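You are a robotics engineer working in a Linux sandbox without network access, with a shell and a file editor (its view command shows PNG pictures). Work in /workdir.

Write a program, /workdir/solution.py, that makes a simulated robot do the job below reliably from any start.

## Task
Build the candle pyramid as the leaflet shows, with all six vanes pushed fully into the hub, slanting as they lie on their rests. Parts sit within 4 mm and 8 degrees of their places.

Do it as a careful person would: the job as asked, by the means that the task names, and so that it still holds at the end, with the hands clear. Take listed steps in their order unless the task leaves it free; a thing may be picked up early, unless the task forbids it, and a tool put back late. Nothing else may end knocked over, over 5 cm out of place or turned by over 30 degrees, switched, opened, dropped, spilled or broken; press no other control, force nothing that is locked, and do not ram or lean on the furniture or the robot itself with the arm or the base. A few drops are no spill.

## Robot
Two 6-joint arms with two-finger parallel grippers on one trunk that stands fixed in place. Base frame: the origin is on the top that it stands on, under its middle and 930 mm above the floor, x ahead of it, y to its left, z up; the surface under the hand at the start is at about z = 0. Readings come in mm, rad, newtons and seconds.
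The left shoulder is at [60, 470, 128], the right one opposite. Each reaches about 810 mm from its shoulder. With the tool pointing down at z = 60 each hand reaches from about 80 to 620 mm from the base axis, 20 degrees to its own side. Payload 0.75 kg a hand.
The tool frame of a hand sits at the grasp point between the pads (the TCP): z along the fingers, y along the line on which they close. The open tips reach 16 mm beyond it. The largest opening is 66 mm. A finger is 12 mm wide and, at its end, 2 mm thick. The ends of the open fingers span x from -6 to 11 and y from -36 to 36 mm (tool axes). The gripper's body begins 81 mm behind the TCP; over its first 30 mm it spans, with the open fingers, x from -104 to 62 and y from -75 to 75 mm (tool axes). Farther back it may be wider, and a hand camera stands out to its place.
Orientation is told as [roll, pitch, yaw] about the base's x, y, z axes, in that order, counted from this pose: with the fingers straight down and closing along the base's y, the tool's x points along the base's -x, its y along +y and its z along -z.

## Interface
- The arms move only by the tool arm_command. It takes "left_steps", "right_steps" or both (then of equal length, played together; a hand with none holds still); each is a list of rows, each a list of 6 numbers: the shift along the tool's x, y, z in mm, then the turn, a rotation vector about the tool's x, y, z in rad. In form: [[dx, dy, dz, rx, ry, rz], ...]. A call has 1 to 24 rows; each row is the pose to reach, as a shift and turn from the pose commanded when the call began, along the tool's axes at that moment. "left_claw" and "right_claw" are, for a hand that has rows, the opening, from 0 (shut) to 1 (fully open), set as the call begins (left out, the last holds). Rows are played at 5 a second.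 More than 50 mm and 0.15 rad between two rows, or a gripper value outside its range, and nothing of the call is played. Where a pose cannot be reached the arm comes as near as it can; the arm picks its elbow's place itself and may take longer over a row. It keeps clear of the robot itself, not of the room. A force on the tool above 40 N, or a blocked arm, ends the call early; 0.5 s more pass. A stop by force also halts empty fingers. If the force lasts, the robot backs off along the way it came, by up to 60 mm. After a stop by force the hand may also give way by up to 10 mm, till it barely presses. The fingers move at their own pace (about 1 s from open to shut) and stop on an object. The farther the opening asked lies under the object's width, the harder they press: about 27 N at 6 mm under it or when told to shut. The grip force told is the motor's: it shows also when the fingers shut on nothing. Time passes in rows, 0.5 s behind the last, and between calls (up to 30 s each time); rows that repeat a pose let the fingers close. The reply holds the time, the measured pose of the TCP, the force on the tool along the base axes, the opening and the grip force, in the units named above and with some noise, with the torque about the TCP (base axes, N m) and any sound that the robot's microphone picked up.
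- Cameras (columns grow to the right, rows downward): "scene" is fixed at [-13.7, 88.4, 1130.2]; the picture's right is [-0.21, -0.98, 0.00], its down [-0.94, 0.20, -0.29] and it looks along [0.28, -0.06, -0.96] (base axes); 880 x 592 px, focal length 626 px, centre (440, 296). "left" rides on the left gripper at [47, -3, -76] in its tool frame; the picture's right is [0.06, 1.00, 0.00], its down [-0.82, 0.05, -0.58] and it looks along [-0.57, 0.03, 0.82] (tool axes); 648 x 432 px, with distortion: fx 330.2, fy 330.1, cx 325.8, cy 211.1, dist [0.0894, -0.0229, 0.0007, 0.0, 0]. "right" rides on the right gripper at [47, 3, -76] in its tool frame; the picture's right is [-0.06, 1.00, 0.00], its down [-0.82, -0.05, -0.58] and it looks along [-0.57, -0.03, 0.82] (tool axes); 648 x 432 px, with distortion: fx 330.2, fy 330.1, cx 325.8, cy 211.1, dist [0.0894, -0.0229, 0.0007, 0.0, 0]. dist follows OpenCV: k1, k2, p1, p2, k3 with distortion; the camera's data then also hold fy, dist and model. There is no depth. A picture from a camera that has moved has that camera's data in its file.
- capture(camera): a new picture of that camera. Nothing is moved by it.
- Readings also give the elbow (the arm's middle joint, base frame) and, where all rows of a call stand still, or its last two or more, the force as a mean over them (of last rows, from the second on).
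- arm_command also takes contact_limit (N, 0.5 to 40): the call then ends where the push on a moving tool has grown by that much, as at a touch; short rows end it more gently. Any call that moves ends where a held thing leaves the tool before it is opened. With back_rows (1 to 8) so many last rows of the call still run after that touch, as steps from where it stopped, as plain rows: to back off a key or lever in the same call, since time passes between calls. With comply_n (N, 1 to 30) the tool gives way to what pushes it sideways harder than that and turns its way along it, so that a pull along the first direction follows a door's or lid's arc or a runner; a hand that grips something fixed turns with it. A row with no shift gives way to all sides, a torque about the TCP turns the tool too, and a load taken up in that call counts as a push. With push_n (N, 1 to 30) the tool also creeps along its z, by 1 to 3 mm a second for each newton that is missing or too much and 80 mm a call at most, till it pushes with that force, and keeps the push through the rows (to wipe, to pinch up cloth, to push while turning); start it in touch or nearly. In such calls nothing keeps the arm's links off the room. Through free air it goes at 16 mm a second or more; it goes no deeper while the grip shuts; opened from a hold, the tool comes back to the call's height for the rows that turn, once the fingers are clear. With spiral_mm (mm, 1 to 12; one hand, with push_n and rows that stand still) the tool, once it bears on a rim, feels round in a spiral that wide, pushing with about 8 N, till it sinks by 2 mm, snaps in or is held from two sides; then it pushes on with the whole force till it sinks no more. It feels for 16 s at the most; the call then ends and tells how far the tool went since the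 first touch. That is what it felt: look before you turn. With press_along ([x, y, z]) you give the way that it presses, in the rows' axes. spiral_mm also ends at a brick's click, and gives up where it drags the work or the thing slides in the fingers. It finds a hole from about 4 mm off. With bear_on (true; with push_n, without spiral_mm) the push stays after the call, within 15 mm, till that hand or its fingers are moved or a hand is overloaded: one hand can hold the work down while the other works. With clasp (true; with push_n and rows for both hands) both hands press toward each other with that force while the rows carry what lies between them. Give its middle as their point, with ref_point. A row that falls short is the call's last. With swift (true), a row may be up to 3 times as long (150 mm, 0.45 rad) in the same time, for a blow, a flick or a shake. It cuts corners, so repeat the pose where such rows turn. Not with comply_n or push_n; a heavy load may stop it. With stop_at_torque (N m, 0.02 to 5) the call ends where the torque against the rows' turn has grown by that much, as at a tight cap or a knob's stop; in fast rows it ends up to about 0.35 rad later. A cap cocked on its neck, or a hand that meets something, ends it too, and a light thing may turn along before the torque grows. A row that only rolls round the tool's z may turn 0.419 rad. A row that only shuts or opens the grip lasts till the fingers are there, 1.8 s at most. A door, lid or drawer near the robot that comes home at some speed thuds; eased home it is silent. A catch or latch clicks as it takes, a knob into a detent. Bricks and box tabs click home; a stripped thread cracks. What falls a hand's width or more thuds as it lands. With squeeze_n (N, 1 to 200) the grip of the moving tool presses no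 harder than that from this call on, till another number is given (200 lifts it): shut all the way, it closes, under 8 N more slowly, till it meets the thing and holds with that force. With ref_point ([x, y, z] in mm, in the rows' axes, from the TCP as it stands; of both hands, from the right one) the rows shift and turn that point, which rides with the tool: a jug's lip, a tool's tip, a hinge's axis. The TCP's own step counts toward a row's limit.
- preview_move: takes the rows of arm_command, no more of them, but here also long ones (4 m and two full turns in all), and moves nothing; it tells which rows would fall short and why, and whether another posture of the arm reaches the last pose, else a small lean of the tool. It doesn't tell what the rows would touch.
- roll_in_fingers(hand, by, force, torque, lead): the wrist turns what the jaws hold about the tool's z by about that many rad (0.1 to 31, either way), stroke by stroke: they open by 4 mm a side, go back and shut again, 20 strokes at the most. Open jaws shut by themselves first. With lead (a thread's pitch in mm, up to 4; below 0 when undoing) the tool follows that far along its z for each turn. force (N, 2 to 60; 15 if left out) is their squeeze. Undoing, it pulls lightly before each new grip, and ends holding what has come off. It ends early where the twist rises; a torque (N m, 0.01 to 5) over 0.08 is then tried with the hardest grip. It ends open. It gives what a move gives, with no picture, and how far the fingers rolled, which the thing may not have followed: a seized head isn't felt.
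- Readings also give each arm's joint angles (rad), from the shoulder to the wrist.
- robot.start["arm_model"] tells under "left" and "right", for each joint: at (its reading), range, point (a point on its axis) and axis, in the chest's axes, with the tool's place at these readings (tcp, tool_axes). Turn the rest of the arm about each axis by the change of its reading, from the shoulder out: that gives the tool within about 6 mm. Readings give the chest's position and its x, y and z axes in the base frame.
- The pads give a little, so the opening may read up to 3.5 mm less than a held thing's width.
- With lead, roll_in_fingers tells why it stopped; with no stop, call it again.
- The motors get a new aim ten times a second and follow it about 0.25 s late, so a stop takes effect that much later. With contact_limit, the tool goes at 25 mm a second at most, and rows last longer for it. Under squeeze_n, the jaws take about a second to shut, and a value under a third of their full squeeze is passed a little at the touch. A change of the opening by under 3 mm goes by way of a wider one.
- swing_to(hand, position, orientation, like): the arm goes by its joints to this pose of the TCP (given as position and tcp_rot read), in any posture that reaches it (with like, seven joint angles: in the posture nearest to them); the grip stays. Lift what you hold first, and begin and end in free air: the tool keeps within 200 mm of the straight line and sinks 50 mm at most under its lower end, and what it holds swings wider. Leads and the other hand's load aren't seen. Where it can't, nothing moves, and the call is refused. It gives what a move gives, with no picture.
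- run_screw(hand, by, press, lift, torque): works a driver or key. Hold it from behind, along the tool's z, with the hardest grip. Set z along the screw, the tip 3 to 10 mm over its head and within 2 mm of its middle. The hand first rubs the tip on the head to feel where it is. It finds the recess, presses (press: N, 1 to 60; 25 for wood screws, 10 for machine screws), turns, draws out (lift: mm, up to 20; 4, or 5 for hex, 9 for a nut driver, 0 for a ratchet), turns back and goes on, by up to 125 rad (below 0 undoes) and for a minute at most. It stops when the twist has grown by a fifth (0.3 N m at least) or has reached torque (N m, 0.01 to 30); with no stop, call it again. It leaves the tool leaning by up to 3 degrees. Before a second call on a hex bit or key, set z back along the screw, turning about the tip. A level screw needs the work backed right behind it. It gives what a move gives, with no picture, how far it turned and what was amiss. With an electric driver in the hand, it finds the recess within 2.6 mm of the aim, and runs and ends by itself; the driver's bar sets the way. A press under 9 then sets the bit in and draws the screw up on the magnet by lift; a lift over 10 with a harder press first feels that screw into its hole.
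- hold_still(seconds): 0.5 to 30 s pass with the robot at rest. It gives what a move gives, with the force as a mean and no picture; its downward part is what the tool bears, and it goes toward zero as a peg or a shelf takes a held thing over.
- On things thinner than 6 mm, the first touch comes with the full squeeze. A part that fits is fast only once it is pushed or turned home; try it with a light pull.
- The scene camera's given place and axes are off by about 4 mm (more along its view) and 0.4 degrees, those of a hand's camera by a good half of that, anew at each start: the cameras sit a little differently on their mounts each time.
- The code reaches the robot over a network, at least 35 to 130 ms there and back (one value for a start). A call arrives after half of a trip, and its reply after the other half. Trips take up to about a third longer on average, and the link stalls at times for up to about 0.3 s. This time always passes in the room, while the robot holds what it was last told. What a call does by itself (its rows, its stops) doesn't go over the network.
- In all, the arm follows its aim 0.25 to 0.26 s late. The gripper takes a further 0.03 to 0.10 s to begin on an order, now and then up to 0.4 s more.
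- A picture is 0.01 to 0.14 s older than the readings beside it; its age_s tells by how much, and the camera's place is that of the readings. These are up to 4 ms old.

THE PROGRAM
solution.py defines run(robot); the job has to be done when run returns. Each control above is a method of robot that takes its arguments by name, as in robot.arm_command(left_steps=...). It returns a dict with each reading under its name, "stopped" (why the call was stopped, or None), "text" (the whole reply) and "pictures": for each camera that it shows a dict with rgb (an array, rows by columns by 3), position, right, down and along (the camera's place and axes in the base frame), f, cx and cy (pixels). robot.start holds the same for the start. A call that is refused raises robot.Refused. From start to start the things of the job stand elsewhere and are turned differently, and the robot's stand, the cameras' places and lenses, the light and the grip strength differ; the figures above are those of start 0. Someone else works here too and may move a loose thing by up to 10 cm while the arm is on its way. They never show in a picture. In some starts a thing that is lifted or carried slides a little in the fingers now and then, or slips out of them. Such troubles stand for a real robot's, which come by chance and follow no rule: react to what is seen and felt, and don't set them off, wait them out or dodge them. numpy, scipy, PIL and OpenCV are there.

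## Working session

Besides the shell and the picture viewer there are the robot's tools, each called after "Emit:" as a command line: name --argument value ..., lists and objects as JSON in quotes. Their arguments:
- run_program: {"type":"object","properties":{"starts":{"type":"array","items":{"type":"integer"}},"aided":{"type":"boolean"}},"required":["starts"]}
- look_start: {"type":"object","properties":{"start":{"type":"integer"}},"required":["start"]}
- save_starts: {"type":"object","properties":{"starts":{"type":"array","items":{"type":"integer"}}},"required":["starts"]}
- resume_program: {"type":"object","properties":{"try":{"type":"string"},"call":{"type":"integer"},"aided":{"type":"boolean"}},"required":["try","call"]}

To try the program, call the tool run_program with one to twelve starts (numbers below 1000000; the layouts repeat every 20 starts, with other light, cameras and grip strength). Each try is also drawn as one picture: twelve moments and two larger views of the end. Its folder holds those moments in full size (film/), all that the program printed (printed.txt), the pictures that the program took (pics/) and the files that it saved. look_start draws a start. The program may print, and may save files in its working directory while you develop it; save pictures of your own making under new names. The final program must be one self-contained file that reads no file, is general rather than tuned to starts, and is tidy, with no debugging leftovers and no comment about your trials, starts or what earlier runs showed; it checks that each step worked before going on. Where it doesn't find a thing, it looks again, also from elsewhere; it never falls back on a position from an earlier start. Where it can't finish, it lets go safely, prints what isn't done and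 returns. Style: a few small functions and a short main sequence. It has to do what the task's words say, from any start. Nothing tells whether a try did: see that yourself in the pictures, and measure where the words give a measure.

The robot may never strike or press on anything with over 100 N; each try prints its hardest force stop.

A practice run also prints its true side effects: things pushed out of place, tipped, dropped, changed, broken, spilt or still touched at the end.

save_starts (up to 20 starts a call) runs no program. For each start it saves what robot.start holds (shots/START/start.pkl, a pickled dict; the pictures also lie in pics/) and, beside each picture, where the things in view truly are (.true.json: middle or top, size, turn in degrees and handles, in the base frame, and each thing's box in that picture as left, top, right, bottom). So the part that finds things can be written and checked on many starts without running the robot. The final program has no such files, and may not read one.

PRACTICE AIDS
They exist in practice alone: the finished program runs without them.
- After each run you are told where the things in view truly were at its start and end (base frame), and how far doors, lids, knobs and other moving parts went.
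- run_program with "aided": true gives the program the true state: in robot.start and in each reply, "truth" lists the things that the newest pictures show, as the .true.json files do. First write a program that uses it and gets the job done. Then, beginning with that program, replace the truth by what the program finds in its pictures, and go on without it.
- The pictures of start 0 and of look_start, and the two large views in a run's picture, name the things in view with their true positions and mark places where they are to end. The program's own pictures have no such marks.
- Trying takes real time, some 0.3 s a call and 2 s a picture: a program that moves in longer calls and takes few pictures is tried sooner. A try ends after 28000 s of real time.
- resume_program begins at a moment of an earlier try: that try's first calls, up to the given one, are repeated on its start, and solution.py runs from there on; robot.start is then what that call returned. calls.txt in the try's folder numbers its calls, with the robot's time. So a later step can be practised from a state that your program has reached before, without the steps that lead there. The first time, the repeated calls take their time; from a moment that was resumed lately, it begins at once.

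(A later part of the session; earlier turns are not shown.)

Emit:
run_program --starts '[212,213,214,215,216,217,218,219,220,222,223,227]'

```text
start 212: the program ran to its end; ended at 910 s after 670 calls; force stops 0; side effects: none; picture: runs/035_start212/film.png
truly, at the start (base frame, mm): green turntable middle [136.0, 250.0, 77.0], turned -83.0 degrees; carol singer middle [415.0, -93.0, 42.0], turned -173.0 degrees; carol singer middle [452.0, 18.0, 42.0], turned -122.0 degrees; carol singer middle [444.0, -307.0, 42.0], turned -6.0 degrees; turned pillar middle [280.0, 385.0, 81.0], turned -90.0 degrees; turned pillar middle [340.0, 385.0, 81.0], turned -90.0 degrees; turned pillar middle [400.0, 385.0, 81.0], turned -90.0 degrees; roof cross middle [422.0, 255.0, 18.0], turned -45.0 degrees; vane hub middle [445.0, -374.0, 20.0], turned 167.0 degrees; pyramid vane middle [209.0, -145.0, 30.0], turned -91.0 degrees; pyramid vane middle [209.0, -277.0, 30.0], turned -91.0 degrees; pyramid vane middle [279.0, -145.0, 30.0], turned -91.0 degrees; pyramid vane middle [279.0, -277.0, 30.0], turned -91.0 degrees; pyramid vane middle [349.0, -145.0, 30.0], turned -91.0 degrees; pyramid vane middle [349.0, -277.0, 30.0], turned -91.0 degrees; pyramid base middle [310.0, 40.0, 27.0], turned -90.0 degrees
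truly, at the end (base frame, mm): green turntable middle [310.0, 39.0, 103.0], turned 6.0 degrees; carol singer middle [288.0, 69.0, 69.0], turned -136.0 degrees; carol singer middle [294.0, 4.0, 69.0], turned 91.0 degrees; turned pillar middle [370.0, -21.0, 87.0], turned -30.0 degrees; turned pillar middle [370.0, 99.0, 87.0], turned -104.0 degrees; turned pillar middle [249.0, -21.0, 87.0], turned 165.0 degrees; turned pillar middle [250.0, 99.0, 87.0], turned 180.0 degrees; roof cross middle [310.0, 39.0, 148.0], turned -45.0 degrees; vane hub middle [310.0, 39.0, 186.0], turned -10.0 degrees; pyramid vane middle [351.0, 87.0, 175.0], turned 49.0 degrees; pyramid vane middle [269.0, -10.0, 176.0], turned -130.0 degrees; pyramid vane middle [372.0, 27.0, 175.0], turned -11.0 degrees; pyramid vane middle [248.0, 51.0, 175.0], turned 168.0 degrees; pyramid vane middle [332.0, -21.0, 175.0], turned -70.0 degrees; pyramid vane middle [289.0, 99.0, 175.0], turned 108.0 degrees; long cardboard box middle [340.0, -680.0, 100.0], turned -178.0 degrees
The pyramid is built.

start 213: the program ran to its end; ended at 970 s after 723 calls; force stops 0; side effects: none; picture: runs/035_start213/film.png
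truly, at the start (base frame, mm): green turntable middle [156.0, 221.0, 77.0], turned 116.0 degrees; carol singer middle [508.0, 15.0, 42.0], turned 16.0 degrees; carol singer middle [506.0, -433.0, 10.0], turned 5.0 degrees; carol singer middle [220.0, -99.0, 42.0], turned 98.0 degrees; turned pillar middle [270.0, 335.0, 81.0], turned -90.0 degrees; turned pillar middle [330.0, 335.0, 81.0], turned -90.0 degrees; turned pillar middle [390.0, 335.0, 81.0], turned -90.0 degrees; turned pillar middle [450.0, 335.0, 81.0], turned -90.0 degrees; roof cross middle [472.0, 205.0, 18.0], turned -45.0 degrees; vane hub middle [490.0, -335.0, 32.0], turned -90.0 degrees; pyramid vane middle [259.0, -195.0, 30.0], turned -91.0 degrees; pyramid vane middle [259.0, -327.0, 30.0], turned -91.0 degrees; pyramid vane middle [329.0, -195.0, 30.0], turned -91.0 degrees; pyramid vane middle [329.0, -327.0, 30.0], turned -91.0 degrees; pyramid vane middle [399.0, -195.0, 30.0], turned -91.0 degrees; pyramid vane middle [399.0, -327.0, 30.0], turned -91.0 degrees
truly, at the end (base frame, mm): green turntable middle [361.0, -10.0, 103.0], turned -137.0 degrees; carol singer middle [352.0, 28.0, 69.0], turned -33.0 degrees; carol singer middle [397.0, -21.0, 69.0], turned -134.0 degrees; carol singer middle [333.0, -36.0, 69.0], turned 123.0 degrees; turned pillar middle [421.0, -70.0, 87.0], turned 0.0 degrees; turned pillar middle [421.0, 50.0, 87.0], turned -60.0 degrees; turned pillar middle [300.0, -70.0, 87.0], turned 165.0 degrees; turned pillar middle [301.0, 50.0, 87.0], turned -165.0 degrees; roof cross middle [361.0, -9.0, 148.0], turned -135.0 degrees; vane hub middle [361.0, -9.0, 186.0], turned 52.0 degrees; pyramid vane middle [401.0, 40.0, 175.0], turned 50.0 degrees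; pyramid vane middle [321.0, -60.0, 175.0], turned -128.0 degrees; pyramid vane middle [424.0, -18.0, 175.0], turned -8.0 degrees; pyramid vane middle [298.0, 1.0, 176.0], turned 170.0 degrees; pyramid vane middle [386.0, -68.0, 175.0], turned -66.0 degrees; pyramid vane middle [339.0, 50.0, 175.0], turned 110.0 degrees
Setback: no way to put the singer in as it is held
The pyramid is built.

start 214: the program ran to its end; ended at 988 s after 683 calls; force stops 0; side effects: none; picture: runs/035_start214/film.png
truly, at the start (base frame, mm): green turntable middle [141.0, 178.0, 84.0], turned 95.0 degrees; carol singer middle [496.0, -239.0, 22.0], turned -90.0 degrees; carol singer middle [142.0, -201.0, 30.0], turned 10.0 degrees; carol singer middle [496.0, -292.0, 22.0], turned 90.0 degrees; turned pillar middle [220.0, 285.0, 81.0], turned -90.0 degrees; turned pillar middle [280.0, 285.0, 81.0], turned -90.0 degrees; turned pillar middle [340.0, 285.0, 81.0], turned -90.0 degrees; turned pillar middle [400.0, 285.0, 81.0], turned -90.0 degrees; roof cross middle [422.0, 155.0, 18.0], turned -45.0 degrees; vane hub middle [421.0, -468.0, 20.0], turned 41.0 degrees; pyramid vane middle [209.0, -245.0, 30.0], turned -91.0 degrees; pyramid vane middle [209.0, -377.0, 30.0], turned -91.0 degrees; pyramid vane middle [279.0, -245.0, 30.0], turned -91.0 degrees; pyramid vane middle [279.0, -377.0, 30.0], turned -91.0 degrees; pyramid vane middle [349.0, -245.0, 30.0], turned -91.0 degrees; pyramid vane middle [349.0, -377.0, 30.0], turned -91.0 degrees
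truly, at the end (base frame, mm): green turntable middle [310.0, -60.0, 103.0], turned 106.0 degrees; carol singer middle [284.0, -87.0, 69.0], turned 54.0 degrees; carol singer middle [299.0, -23.0, 69.0], turned 57.0 degrees; carol singer middle [347.0, -68.0, 69.0], turned 86.0 degrees; turned pillar middle [370.0, -120.0, 87.0], turned 165.0 degrees; turned pillar middle [370.0, 0.0, 87.0], turned 180.0 degrees; turned pillar middle [250.0, -120.0, 87.0], turned 165.0 degrees; turned pillar middle [250.0, 0.0, 87.0], turned -165.0 degrees; roof cross middle [310.0, -59.0, 148.0], turned 45.0 degrees; vane hub middle [310.0, -59.0, 186.0], turned -125.0 degrees; pyramid vane middle [348.0, -8.0, 175.0], turned 53.0 degrees; pyramid vane middle [273.0, -111.0, 176.0], turned -125.0 degrees; pyramid vane middle [373.0, -66.0, 175.0], turned -6.0 degrees; pyramid vane middle [247.0, -52.0, 175.0], turned 173.0 degrees; pyramid vane middle [337.0, -117.0, 175.0], turned -65.0 degrees; pyramid vane middle [285.0, -1.0, 175.0], turned 113.0 degrees
Setback: the cross is not as it was seen
The pyramid is built.

start 215: the program ran to its end; ended at 1041 s after 722 calls; force stops 0; side effects: none; picture: runs/035_start215/film.png
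truly, at the start (base frame, mm): green turntable middle [131.0, 141.0, 79.0], turned -7.0 degrees; carol singer middle [496.0, -288.0, 22.0], turned -90.0 degrees; carol singer middle [168.0, -85.0, 42.0], turned 52.0 degrees; carol singer middle [116.0, -282.0, 30.0], turned 30.0 degrees; turned pillar middle [220.0, 285.0, 81.0], turned -90.0 degrees; turned pillar middle [280.0, 285.0, 81.0], turned -90.0 degrees; turned pillar middle [340.0, 285.0, 81.0], turned -90.0 degrees; turned pillar middle [400.0, 285.0, 81.0], turned -90.0 degrees; roof cross middle [422.0, 155.0, 18.0], turned -45.0 degrees; vane hub middle [266.0, -478.0, 20.0], turned -170.0 degrees; pyramid vane middle [209.0, -245.0, 30.0], turned -91.0 degrees; pyramid vane middle [209.0, -377.0, 30.0], turned -91.0 degrees; pyramid vane middle [279.0, -245.0, 30.0], turned -91.0 degrees; pyramid vane middle [279.0, -377.0, 30.0], turned -91.0 degrees; pyramid vane middle [349.0, -245.0, 30.0], turned -91.0 degrees; pyramid vane middle [349.0, -377.0, 30.0], turned -91.0 degrees
truly, at the end (base frame, mm): green turntable middle [310.0, -60.0, 103.0], turned -12.0 degrees; carol singer middle [348.0, -68.0, 69.0], turned -2.0 degrees; carol singer middle [299.0, -24.0, 69.0], turned 83.0 degrees; carol singer middle [285.0, -88.0, 69.0], turned 77.0 degrees; turned pillar middle [370.0, 0.0, 87.0], turned 165.0 degrees; turned pillar middle [250.0, -120.0, 87.0], turned 164.0 degrees; turned pillar middle [250.0, 0.0, 87.0], turned -165.0 degrees; turned pillar middle [371.0, -120.0, 87.0], turned -75.0 degrees; roof cross middle [311.0, -60.0, 148.0], turned -135.0 degrees; vane hub middle [311.0, -59.0, 186.0], turned 53.0 degrees; pyramid vane middle [350.0, -9.0, 175.0], turned 51.0 degrees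; pyramid vane middle [272.0, -110.0, 176.0], turned -127.0 degrees; pyramid vane middle [373.0, -68.0, 175.0], turned -8.0 degrees; pyramid vane middle [248.0, -50.0, 175.0], turned 171.0 degrees; pyramid vane middle [336.0, -118.0, 175.0], turned -66.0 degrees; pyramid vane middle [287.0, 0.0, 175.0], turned 111.0 degrees
The pyramid is built.

start 216: the program ran to its end; ended at 885 s after 629 calls; force stops 0; side effects: none; picture: runs/035_start216/film.png
truly, at the start (base frame, mm): green turntable middle [121.0, 88.0, 79.0], turned -8.0 degrees; carol singer middle [400.0, -253.0, 42.0], turned 32.0 degrees; carol singer middle [399.0, -172.0, 42.0], turned 118.0 degrees; carol singer middle [229.0, -364.0, 30.0], turned -30.0 degrees; turned pillar middle [220.0, 385.0, 81.0], turned -90.0 degrees; turned pillar middle [280.0, 385.0, 81.0], turned -90.0 degrees; turned pillar middle [340.0, 385.0, 81.0], turned -90.0 degrees; turned pillar middle [400.0, 385.0, 81.0], turned -90.0 degrees; roof cross middle [422.0, 255.0, 18.0], turned -45.0 degrees; vane hub middle [385.0, -384.0, 20.0], turned 161.0 degrees; pyramid vane middle [209.0, -145.0, 30.0], turned -91.0 degrees; pyramid vane middle [209.0, -277.0, 30.0], turned -91.0 degrees; pyramid vane middle [279.0, -145.0, 30.0], turned -91.0 degrees; pyramid vane middle [279.0, -277.0, 30.0], turned -91.0 degrees; pyramid vane middle [349.0, -145.0, 30.0], turned -91.0 degrees; pyramid vane middle [349.0, -277.0, 30.0], turned -91.0 degrees
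truly, at the end (base frame, mm): green turntable middle [310.0, 40.0, 103.0], turned 1.0 degrees; carol singer middle [290.0, 72.0, 69.0], turned 135.0 degrees; carol singer middle [348.0, 41.0, 69.0], turned 90.0 degrees; carol singer middle [292.0, 6.0, 69.0], turned -75.0 degrees; turned pillar middle [370.0, -20.0, 87.0], turned 0.0 degrees; turned pillar middle [370.0, 100.0, 87.0], turned -150.0 degrees; turned pillar middle [250.0, -20.0, 87.0], turned 165.0 degrees; turned pillar middle [250.0, 100.0, 87.0], turned 165.0 degrees; roof cross middle [310.0, 40.0, 148.0], turned -135.0 degrees; vane hub middle [310.0, 39.0, 186.0], turned -5.0 degrees; pyramid vane middle [348.0, 90.0, 175.0], turned 53.0 degrees; pyramid vane middle [274.0, -12.0, 176.0], turned -125.0 degrees; pyramid vane middle [374.0, 33.0, 175.0], turned -6.0 degrees; pyramid vane middle [247.0, 47.0, 176.0], turned 173.0 degrees; pyramid vane middle [338.0, -19.0, 175.0], turned -64.0 degrees; pyramid vane middle [285.0, 99.0, 175.0], turned 113.0 degrees
The pyramid is built.

start 217: the program ran to its end; ended at 992 s after 695 calls; force stops 0; side effects: none; picture: runs/035_start217/film.png
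truly, at the start (base frame, mm): green turntable middle [240.0, 245.0, 94.0], turned -90.0 degrees; carol singer middle [442.0, -8.0, 42.0], turned -49.0 degrees; carol singer middle [260.0, -384.0, 30.0], turned -173.0 degrees; carol singer middle [402.0, -212.0, 42.0], turned 157.0 degrees; turned pillar middle [220.0, 385.0, 81.0], turned -90.0 degrees; turned pillar middle [280.0, 385.0, 81.0], turned -90.0 degrees; turned pillar middle [340.0, 385.0, 81.0], turned -90.0 degrees; turned pillar middle [400.0, 385.0, 81.0], turned -90.0 degrees; roof cross middle [422.0, 255.0, 18.0], turned -45.0 degrees; vane hub middle [133.0, -205.0, 20.0], turned -20.0 degrees; pyramid vane middle [209.0, -145.0, 30.0], turned -91.0 degrees; pyramid vane middle [209.0, -277.0, 30.0], turned -91.0 degrees; pyramid vane middle [279.0, -145.0, 30.0], turned -91.0 degrees; pyramid vane middle [279.0, -277.0, 30.0], turned -91.0 degrees; pyramid vane middle [349.0, -145.0, 30.0], turned -91.0 degrees; pyramid vane middle [349.0, -277.0, 30.0], turned -91.0 degrees
truly, at the end (base frame, mm): green turntable middle [311.0, 40.0, 103.0], turned -123.0 degrees; carol singer middle [349.0, 38.0, 69.0], turned -84.0 degrees; carol singer middle [290.0, 8.0, 69.0], turned 154.0 degrees; carol singer middle [294.0, 74.0, 69.0], turned -126.0 degrees; turned pillar middle [371.0, -20.0, 87.0], turned -15.0 degrees; turned pillar middle [370.0, 100.0, 87.0], turned -90.0 degrees; turned pillar middle [250.0, -20.0, 87.0], turned 164.0 degrees; turned pillar middle [250.0, 100.0, 87.0], turned 180.0 degrees; roof cross middle [311.0, 41.0, 148.0], turned -45.0 degrees; vane hub middle [311.0, 40.0, 186.0], turned 114.0 degrees; pyramid vane middle [349.0, 91.0, 175.0], turned 52.0 degrees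; pyramid vane middle [274.0, -11.0, 176.0], turned -125.0 degrees; pyramid vane middle [374.0, 34.0, 175.0], turned -6.0 degrees; pyramid vane middle [247.0, 49.0, 175.0], turned 172.0 degrees; pyramid vane middle [337.0, -18.0, 175.0], turned -65.0 degrees; pyramid vane middle [286.0, 99.0, 175.0], turned 112.0 degrees
Setback: no way to put the vane in as it is held
The pyramid is built.

start 218: the program ran to its end; ended at 1055 s after 755 calls; force stops 0; side effects: none; picture: runs/035_start218/film.png
truly, at the start (base frame, mm): green turntable middle [180.0, 207.0, 84.0], turned -82.0 degrees; carol singer middle [187.0, -94.0, 30.0], turned -14.0 degrees; carol singer middle [457.0, -255.0, 42.0], turned -120.0 degrees; carol singer middle [430.0, -470.0, 30.0], turned 21.0 degrees; turned pillar middle [330.0, 285.0, 81.0], turned -90.0 degrees; turned pillar middle [390.0, 285.0, 81.0], turned -90.0 degrees; turned pillar middle [450.0, 285.0, 81.0], turned -90.0 degrees; roof cross middle [472.0, 155.0, 18.0], turned -45.0 degrees; vane hub middle [261.0, -477.0, 20.0], turned -93.0 degrees; pyramid vane middle [259.0, -245.0, 30.0], turned -91.0 degrees; pyramid vane middle [259.0, -377.0, 30.0], turned -91.0 degrees; pyramid vane middle [329.0, -245.0, 30.0], turned -91.0 degrees; pyramid vane middle [329.0, -377.0, 30.0], turned -91.0 degrees; pyramid vane middle [399.0, -245.0, 30.0], turned -91.0 degrees; pyramid vane middle [399.0, -377.0, 30.0], turned -91.0 degrees; pyramid base middle [360.0, -60.0, 27.0], turned -90.0 degrees
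truly, at the end (base frame, mm): green turntable middle [360.0, -60.0, 103.0], turned 97.0 degrees; carol singer middle [355.0, -23.0, 69.0], turned 22.0 degrees; carol singer middle [330.0, -83.0, 69.0], turned -67.0 degrees; turned pillar middle [420.0, 0.0, 87.0], turned 165.0 degrees; turned pillar middle [300.0, -120.0, 87.0], turned 165.0 degrees; turned pillar middle [300.0, 0.0, 87.0], turned -166.0 degrees; turned pillar middle [420.0, -120.0, 87.0], turned -75.0 degrees; roof cross middle [360.0, -60.0, 148.0], turned -135.0 degrees; vane hub middle [360.0, -60.0, 186.0], turned -68.0 degrees; pyramid vane middle [401.0, -11.0, 175.0], turned 50.0 degrees; pyramid vane middle [320.0, -111.0, 175.0], turned -128.0 degrees; pyramid vane middle [423.0, -68.0, 175.0], turned -7.0 degrees; pyramid vane middle [297.0, -49.0, 176.0], turned 170.0 degrees; pyramid vane middle [385.0, -119.0, 175.0], turned -66.0 degrees; pyramid vane middle [338.0, -1.0, 175.0], turned 110.0 degrees; long cardboard box middle [390.0, -780.0, 100.0], turned -178.0 degrees
Setback: the vane does not go into its hole
The pyramid is built.

start 219: the program ran to its end; ended at 1665 s after 1133 calls; force stops 0; side effects: none; picture: runs/035_start219/film.png
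truly, at the start (base frame, mm): green turntable middle [132.0, 205.0, 84.0], turned 42.0 degrees; carol singer middle [111.0, 48.0, 10.0], turned 94.0 degrees; carol singer middle [416.0, -306.0, 42.0], turned -13.0 degrees; carol singer middle [316.0, -418.0, 30.0], turned -140.0 degrees; turned pillar middle [220.0, 335.0, 81.0], turned -90.0 degrees; turned pillar middle [280.0, 335.0, 81.0], turned -90.0 degrees; turned pillar middle [340.0, 335.0, 81.0], turned -90.0 degrees; turned pillar middle [400.0, 335.0, 81.0], turned -90.0 degrees; roof cross middle [422.0, 205.0, 18.0], turned -45.0 degrees; vane hub middle [452.0, -421.0, 20.0], turned -43.0 degrees; pyramid vane middle [209.0, -195.0, 30.0], turned -91.0 degrees; pyramid vane middle [209.0, -327.0, 30.0], turned -91.0 degrees; pyramid vane middle [279.0, -195.0, 30.0], turned -91.0 degrees; pyramid vane middle [279.0, -327.0, 30.0], turned -91.0 degrees; pyramid vane middle [349.0, -195.0, 30.0], turned -91.0 degrees; pyramid vane middle [349.0, -327.0, 30.0], turned -91.0 degrees
truly, at the end (base frame, mm): green turntable middle [304.0, -14.0, 109.0], turned 118.0 degrees; carol singer middle [286.0, 13.0, 70.0], turned 35.0 degrees; carol singer middle [282.0, -52.0, 84.0], turned -53.0 degrees; turned pillar middle [366.0, -70.0, 88.0], turned -15.0 degrees; turned pillar middle [370.0, 50.0, 87.0], turned -76.0 degrees; turned pillar middle [246.0, -66.0, 88.0], turned 166.0 degrees; turned pillar middle [249.0, 54.0, 88.0], turned 167.0 degrees; roof cross middle [306.0, -5.0, 149.0], turned -139.0 degrees; vane hub middle [307.0, 3.0, 191.0], turned 174.0 degrees; pyramid vane middle [282.0, 60.0, 167.0], turned 113.0 degrees; pyramid vane middle [209.0, -327.0, 30.0], turned -91.0 degrees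; pyramid vane middle [343.0, 54.0, 168.0], turned 55.0 degrees; pyramid vane middle [267.0, -51.0, 191.0], turned -127.0 degrees; pyramid vane middle [372.0, -3.0, 181.0], turned -4.0 degrees; pyramid vane middle [244.0, 9.0, 178.0], turned 173.0 degrees; long cardboard box middle [340.0, -730.0, 100.0], turned -178.0 degrees
Setback: the vane was not seen in front of its hole
Setback: the vane was not seen in front of its hole
Setback: the vane was not seen in front of its hole
Setback: the vane was not seen in front of its hole
Setback: the vane was not seen in front of its hole
Setback: the vane was not seen in front of its hole
Setback: the vane was not seen in front of its hole
Setback: no way to put the vane in as it is held
Setback: the vane was not seen in front of its hole
Setback: the vane was not seen in front of its hole
Setback: the vane was not seen in front of its hole
Setback: a vane is not fully in after a push
Setback: a vane is not fully in after a push
Setback: a vane is not fully in after a push
Setback: a vane is not fully in after a push
Setback: a vane is not fully in after a push
Setback: a vane is not fully in after a push
Setback: a vane is not fully in after a push
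Setback: a vane is not fully in after a push
Setback: a vane is not fully in after a push
Setback: a vane is not fully in after a push
Setback: a vane is not fully in after a push
Setback: a vane is not fully in after a push
Setback: a vane is not fully in after a push
Setback: a vane is not fully in after a push
Setback: a vane is not fully in after a push
Setback: a vane is not fully in after a push
Setback: a vane is not fully in after a push
Setback: a vane is not fully in after a push
Setback: a vane is not fully in after a push
Setback: a vane is not fully in after a push
Stopped: the vane step could not be finished
Not in place: 5 x vane

start 220: the program ran to its end; ended at 1059 s after 709 calls; force stops 0; side effects: none; picture: runs/035_start220/film.png
truly, at the start (base frame, mm): green turntable middle [169.0, 142.0, 77.0], turned 110.0 degrees; carol singer middle [496.0, -117.0, 42.0], turned -167.0 degrees; carol singer middle [321.0, -465.0, 30.0], turned -101.0 degrees; carol singer middle [495.0, -404.0, 42.0], turned -89.0 degrees; turned pillar middle [270.0, 285.0, 81.0], turned -90.0 degrees; turned pillar middle [330.0, 285.0, 81.0], turned -90.0 degrees; turned pillar middle [390.0, 285.0, 81.0], turned -90.0 degrees; turned pillar middle [450.0, 285.0, 81.0], turned -90.0 degrees; roof cross middle [472.0, 155.0, 18.0], turned -45.0 degrees; vane hub middle [476.0, -463.0, 20.0], turned -11.0 degrees; pyramid vane middle [259.0, -245.0, 30.0], turned -91.0 degrees; pyramid vane middle [259.0, -377.0, 30.0], turned -91.0 degrees; pyramid vane middle [329.0, -245.0, 30.0], turned -91.0 degrees; pyramid vane middle [329.0, -377.0, 30.0], turned -91.0 degrees; pyramid vane middle [399.0, -245.0, 30.0], turned -91.0 degrees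; pyramid vane middle [399.0, -377.0, 30.0], turned -91.0 degrees
truly, at the end (base frame, mm): green turntable middle [360.0, -60.0, 103.0], turned -138.0 degrees; carol singer middle [352.0, -23.0, 69.0], turned 179.0 degrees; carol singer middle [332.0, -86.0, 69.0], turned 33.0 degrees; turned pillar middle [420.0, 0.0, 87.0], turned 165.0 degrees; turned pillar middle [300.0, -120.0, 87.0], turned 165.0 degrees; turned pillar middle [300.0, 0.0, 87.0], turned -165.0 degrees; turned pillar middle [420.0, -120.0, 87.0], turned -60.0 degrees; roof cross middle [361.0, -60.0, 148.0], turned -135.0 degrees; vane hub middle [360.0, -60.0, 186.0], turned 47.0 degrees; pyramid vane middle [378.0, -122.0, 175.0], turned -75.0 degrees; pyramid vane middle [342.0, 1.0, 175.0], turned 106.0 degrees; pyramid vane middle [318.0, -107.0, 175.0], turned -132.0 degrees; pyramid vane middle [404.0, -14.0, 175.0], turned 46.0 degrees; pyramid vane middle [299.0, -44.0, 175.0], turned 165.0 degrees; pyramid vane middle [422.0, -75.0, 175.0], turned -14.0 degrees; spare bar lamp middle [178.0, 667.0, 11.0], turned -172.0 degrees
The pyramid is built.

start 222: the program ran to its end; ended at 900 s after 636 calls; force stops 0; side effects: none; picture: runs/035_start222/film.png
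truly, at the start (base frame, mm): green turntable middle [119.0, 195.0, 79.0], turned 88.0 degrees; carol singer middle [447.0, -384.0, 10.0], turned -170.0 degrees; carol singer middle [163.0, -229.0, 42.0], turned 7.0 degrees; carol singer middle [407.0, -155.0, 42.0], turned 147.0 degrees; turned pillar middle [220.0, 385.0, 81.0], turned -90.0 degrees; turned pillar middle [280.0, 385.0, 81.0], turned -90.0 degrees; turned pillar middle [340.0, 385.0, 81.0], turned -90.0 degrees; turned pillar middle [400.0, 385.0, 81.0], turned -90.0 degrees; roof cross middle [422.0, 255.0, 18.0], turned -45.0 degrees; vane hub middle [125.0, -308.0, 20.0], turned -45.0 degrees; pyramid vane middle [209.0, -145.0, 30.0], turned -91.0 degrees; pyramid vane middle [209.0, -277.0, 30.0], turned -91.0 degrees; pyramid vane middle [279.0, -145.0, 30.0], turned -91.0 degrees; pyramid vane middle [279.0, -277.0, 30.0], turned -91.0 degrees; pyramid vane middle [349.0, -145.0, 30.0], turned -91.0 degrees; pyramid vane middle [349.0, -277.0, 30.0], turned -91.0 degrees
truly, at the end (base frame, mm): green turntable middle [310.0, 40.0, 103.0], turned 0.0 degrees; carol singer middle [291.0, 7.0, 69.0], turned -86.0 degrees; carol singer middle [348.0, 40.0, 69.0], turned -84.0 degrees; carol singer middle [291.0, 73.0, 69.0], turned -154.0 degrees; turned pillar middle [370.0, -20.0, 87.0], turned 0.0 degrees; turned pillar middle [370.0, 100.0, 87.0], turned -165.0 degrees; turned pillar middle [250.0, -20.0, 87.0], turned 165.0 degrees; turned pillar middle [250.0, 100.0, 87.0], turned 165.0 degrees; roof cross middle [310.0, 40.0, 148.0], turned -45.0 degrees; vane hub middle [310.0, 41.0, 186.0], turned 116.0 degrees; pyramid vane middle [347.0, 92.0, 175.0], turned 54.0 degrees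; pyramid vane middle [275.0, -12.0, 176.0], turned -124.0 degrees; pyramid vane middle [374.0, 35.0, 175.0], turned -5.0 degrees; pyramid vane middle [247.0, 47.0, 176.0], turned 174.0 degrees; pyramid vane middle [338.0, -17.0, 175.0], turned -64.0 degrees; pyramid vane middle [284.0, 99.0, 175.0], turned 114.0 degrees
The pyramid is built.

start 223: the program ran to its end; ended at 1003 s after 707 calls; force stops 0; side effects: none; picture: runs/035_start223/film.png
truly, at the start (base frame, mm): green turntable middle [115.0, 219.0, 79.0], turned 13.0 degrees; carol singer middle [146.0, 86.0, 30.0], turned 136.0 degrees; carol singer middle [386.0, -128.0, 22.0], turned 86.0 degrees; carol singer middle [444.0, -58.0, 42.0], turned 84.0 degrees; turned pillar middle [220.0, 385.0, 81.0], turned -90.0 degrees; turned pillar middle [280.0, 385.0, 81.0], turned -90.0 degrees; turned pillar middle [340.0, 385.0, 81.0], turned -90.0 degrees; turned pillar middle [400.0, 385.0, 81.0], turned -90.0 degrees; roof cross middle [422.0, 255.0, 18.0], turned -45.0 degrees; vane hub middle [447.0, -366.0, 20.0], turned 15.0 degrees; pyramid vane middle [209.0, -145.0, 30.0], turned -91.0 degrees; pyramid vane middle [209.0, -277.0, 30.0], turned -91.0 degrees; pyramid vane middle [279.0, -145.0, 30.0], turned -91.0 degrees; pyramid vane middle [279.0, -277.0, 30.0], turned -91.0 degrees; pyramid vane middle [349.0, -145.0, 30.0], turned -90.0 degrees; pyramid vane middle [349.0, -277.0, 30.0], turned -91.0 degrees
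truly, at the end (base frame, mm): green turntable middle [311.0, 40.0, 103.0], turned 131.0 degrees; carol singer middle [286.0, 68.0, 69.0], turned 161.0 degrees; carol singer middle [298.0, 4.0, 69.0], turned 26.0 degrees; carol singer middle [348.0, 47.0, 69.0], turned 108.0 degrees; turned pillar middle [370.0, -20.0, 87.0], turned -15.0 degrees; turned pillar middle [371.0, 100.0, 87.0], turned -89.0 degrees; turned pillar middle [250.0, -20.0, 87.0], turned 165.0 degrees; turned pillar middle [250.0, 100.0, 87.0], turned 152.0 degrees; roof cross middle [311.0, 40.0, 148.0], turned -45.0 degrees; vane hub middle [311.0, 40.0, 186.0], turned 179.0 degrees; pyramid vane middle [345.0, 95.0, 175.0], turned 58.0 degrees; pyramid vane middle [278.0, -14.0, 176.0], turned -122.0 degrees; pyramid vane middle [375.0, 39.0, 175.0], turned -1.0 degrees; pyramid vane middle [247.0, 43.0, 176.0], turned 177.0 degrees; pyramid vane middle [342.0, -15.0, 175.0], turned -60.0 degrees; pyramid vane middle [281.0, 96.0, 175.0], turned 117.0 degrees
The pyramid is built.

start 227: the program ran to its end; ended at 1174 s after 806 calls; force stops 0; side effects: none; picture: runs/035_start227/film.png
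truly, at the start (base frame, mm): green turntable middle [290.0, 145.0, 94.0], turned -90.0 degrees; carol singer middle [454.0, -225.0, 42.0], turned 60.0 degrees; carol singer middle [546.0, -248.0, 22.0], turned -90.0 degrees; carol singer middle [465.0, -291.0, 42.0], turned -139.0 degrees; turned pillar middle [270.0, 285.0, 81.0], turned -90.0 degrees; turned pillar middle [330.0, 285.0, 81.0], turned -90.0 degrees; turned pillar middle [390.0, 285.0, 81.0], turned -90.0 degrees; turned pillar middle [450.0, 285.0, 81.0], turned -90.0 degrees; roof cross middle [472.0, 155.0, 18.0], turned -45.0 degrees; vane hub middle [493.0, -476.0, 20.0], turned -100.0 degrees; pyramid vane middle [259.0, -245.0, 30.0], turned -91.0 degrees; pyramid vane middle [259.0, -377.0, 30.0], turned -91.0 degrees; pyramid vane middle [329.0, -245.0, 30.0], turned -91.0 degrees; pyramid vane middle [329.0, -377.0, 30.0], turned -91.0 degrees; pyramid vane middle [399.0, -245.0, 30.0], turned -91.0 degrees; pyramid vane middle [399.0, -377.0, 30.0], turned -91.0 degrees
truly, at the end (base frame, mm): green turntable middle [360.0, -60.0, 103.0], turned -127.0 degrees; carol singer middle [345.0, -25.0, 69.0], turned 96.0 degrees; carol singer middle [337.0, -90.0, 69.0], turned -134.0 degrees; carol singer middle [398.0, -65.0, 69.0], turned -149.0 degrees; turned pillar middle [420.0, 0.0, 87.0], turned 165.0 degrees; turned pillar middle [300.0, -120.0, 87.0], turned 165.0 degrees; turned pillar middle [300.0, 0.0, 87.0], turned -166.0 degrees; turned pillar middle [420.0, -120.0, 87.0], turned -104.0 degrees; roof cross middle [360.0, -60.0, 148.0], turned -135.0 degrees; vane hub middle [360.0, -60.0, 186.0], turned 46.0 degrees; pyramid vane middle [406.0, -15.0, 175.0], turned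 44.0 degrees; pyramid vane middle [316.0, -105.0, 176.0], turned -134.0 degrees; pyramid vane middle [422.0, -75.0, 175.0], turned -14.0 degrees; pyramid vane middle [299.0, -43.0, 175.0], turned 164.0 degrees; pyramid vane middle [378.0, -121.0, 175.0], turned -73.0 degrees; pyramid vane middle [344.0, 2.0, 175.0], turned 104.0 degrees
Setback: the pillar is not home in its seat
Setback: the fingers shut to 0.2 mm on the pillar
Setback: the pillar was not seen in front of its hole
The pyramid is built.
```

```bash
cd /workdir; ls runs/035_start219 | head; ls runs/035_start219/film runs/035_start219/pics | head -40; cat runs/035_start219/printed.txt | uniq -c | head -40; wc -l runs/035_start219/calls.txt; cat src/*.py | cmp - solution.py && echo same
```

```text
calls.txt
film
film.png
pics
printed.txt
solution.py
runs/035_start219/film:
00_0s.png
01_29s.png
02_82s.png
03_175s.png
04_250s.png
05_389s.png
06_596s.png
07_739s.png
08_914s.png
09_1157s.png
10_1423s.png
11_1665s.png

runs/035_start219/pics:
000_left.json
000_left.png
000_right.json
000_right.png
000_scene.json
000_scene.png
001_scene.json
001_scene.png
007_scene.json
007_scene.png
008_scene.json
008_scene.png
012_left.json
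012_left.png
014_left.json
014_left.png
017_left.json
017_left.png
019_left.json
019_left.png
022_left.json
022_left.png
024_left.json
024_left.png
029_right.json
      7 Setback: the vane was not seen in front of its hole
      1 Setback: no way to put the vane in as it is held
      3 Setback: the vane was not seen in front of its hole
     20 Setback: a vane is not fully in after a push
      1 Stopped: the vane step could not be finished
      1 Not in place: 5 x vane
1133 runs/035_start219/calls.txt
same
```

View /workdir/runs/035_start219/film.png

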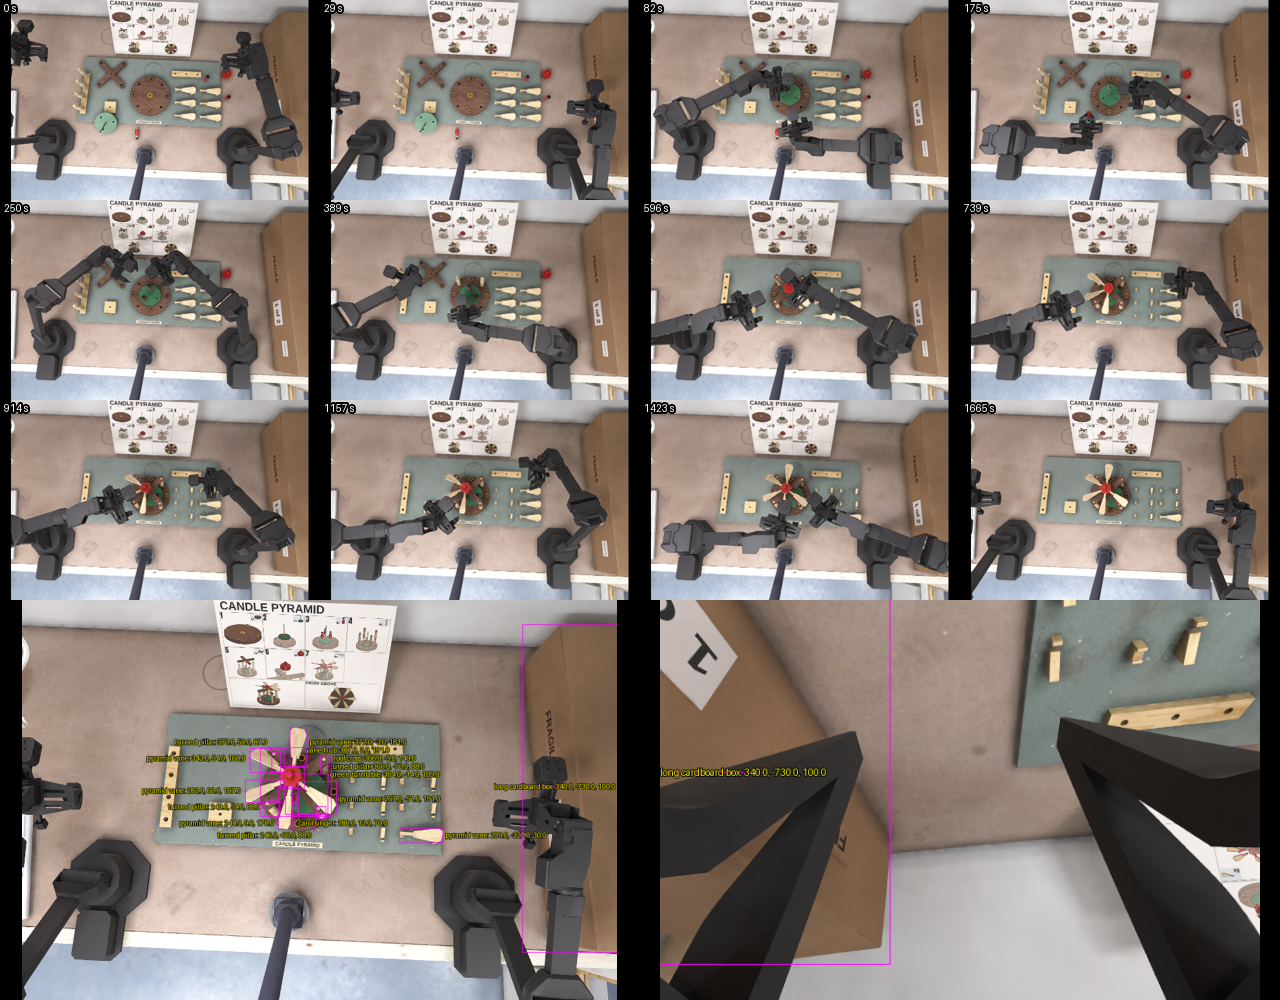

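```bash
cd /workdir; head -5 runs/035_start219/calls.txt; awk 'NR>380 && NR<640' runs/035_start219/calls.txt | cut -c1-150 | grep -v capture | head -150
```

```text
1 0.1 s capture
2 1.3 s swing_to
3 2.9 s arm_command
4 3.7 s swing_to
5 5.2 s arm_command
381 556.1 s arm_command
382 557.3 s arm_command
385 560.5 s arm_command
387 562.2 s arm_command
388 564.3 s arm_command
389 565.5 s arm_command
390 566.5 s arm_command
391 568.3 s arm_command
392 570.6 s arm_command
393 572.2 s arm_command
396 575.8 s arm_command
397 578.6 s arm_command
400 582.2 s arm_command
403 584.1 s arm_command
406 586.0 s arm_command
409 587.8 s arm_command
412 589.1 s arm_command
413 590.1 s arm_command
414 591.4 s arm_command
415 592.8 s arm_command
418 596.1 s arm_command
419 597.8 s arm_command
422 600.2 s arm_command
423 602.2 s arm_command
424 607.6 s arm_command
425 610.2 s arm_command
426 611.5 s arm_command
427 612.9 s arm_command
428 614.5 s arm_command
431 618.9 s arm_command
433 620.6 s arm_command
434 622.8 s arm_command
435 624.0 s arm_command
436 625.1 s arm_command
437 626.9 s arm_command
438 629.3 s arm_command
439 631.6 s arm_command
442 635.2 s arm_command
443 638.0 s arm_command
446 641.6 s arm_command
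449 643.8 s arm_command
452 645.5 s arm_command
455 646.8 s arm_command
456 647.8 s arm_command
457 649.2 s arm_command
458 650.4 s arm_command
461 653.9 s arm_command
462 655.5 s arm_command
465 657.9 s arm_command
466 660.1 s arm_command
467 665.5 s arm_command
468 668.3 s arm_command
469 669.6 s arm_command
470 671.0 s arm_command
471 672.6 s arm_command
474 676.8 s arm_command
476 678.5 s arm_command
477 681.0 s arm_command
478 682.1 s arm_command
479 683.3 s arm_command
480 685.1 s arm_command
481 687.4 s arm_command
482 689.7 s arm_command
485 693.2 s arm_command
486 696.0 s arm_command
489 699.6 s arm_command
492 701.6 s arm_command
495 703.7 s arm_command
498 705.4 s arm_command
501 706.6 s arm_command
502 707.8 s arm_command
503 709.4 s arm_command
504 710.6 s arm_command
507 714.1 s arm_command
508 715.7 s arm_command
511 718.3 s arm_command
512 720.2 s arm_command
513 725.6 s arm_command
514 728.0 s arm_command
515 729.4 s arm_command
516 730.8 s arm_command
517 732.4 s arm_command
520 737.2 s arm_command
522 738.9 s arm_command
523 741.1 s arm_command
524 742.2 s arm_command
525 743.4 s arm_command
526 745.2 s arm_command
527 747.1 s arm_command
528 749.3 s arm_command
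531 752.8 s arm_command
532 755.6 s arm_command
535 759.4 s arm_command
538 761.1 s arm_command
541 763.0 s arm_command
542 764.6 s arm_command
545 766.4 s arm_command
548 768.3 s arm_command
549 769.2 s arm_command
552 773.0 s arm_command
555 774.8 s arm_command
560 784.9 s arm_command
561 785.9 s arm_command
566 796.5 s arm_command
567 797.2 s arm_command
572 807.6 s arm_command
574 809.5 s arm_command
575 810.7 s arm_command
576 811.5 s arm_command
577 812.7 s arm_command
578 814.0 s arm_command
579 815.2 s arm_command
580 816.8 s arm_command
582 820.3 s arm_command
584 822.1 s arm_command
585 824.3 s arm_command
586 825.5 s arm_command
587 826.6 s arm_command
588 828.4 s arm_command
589 830.6 s arm_command
590 832.9 s arm_command
595 843.1 s arm_command
596 843.9 s arm_command
601 853.8 s arm_command
602 854.5 s arm_command
607 865.3 s arm_command
609 867.0 s arm_command
610 868.2 s arm_command
611 868.9 s arm_command
612 869.7 s arm_command
613 870.9 s arm_command
614 872.3 s arm_command
615 873.4 s arm_command
616 874.9 s arm_command
618 877.9 s arm_command
620 879.8 s arm_command
621 881.7 s arm_command
622 882.9 s arm_command
623 883.9 s arm_command
624 885.6 s arm_command
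625 888.3 s arm_command
626 890.6 s arm_command
631 898.5 s arm_command
632 901.3 s arm_command
637 914.1 s arm_command
639 916.2 s arm_command
```

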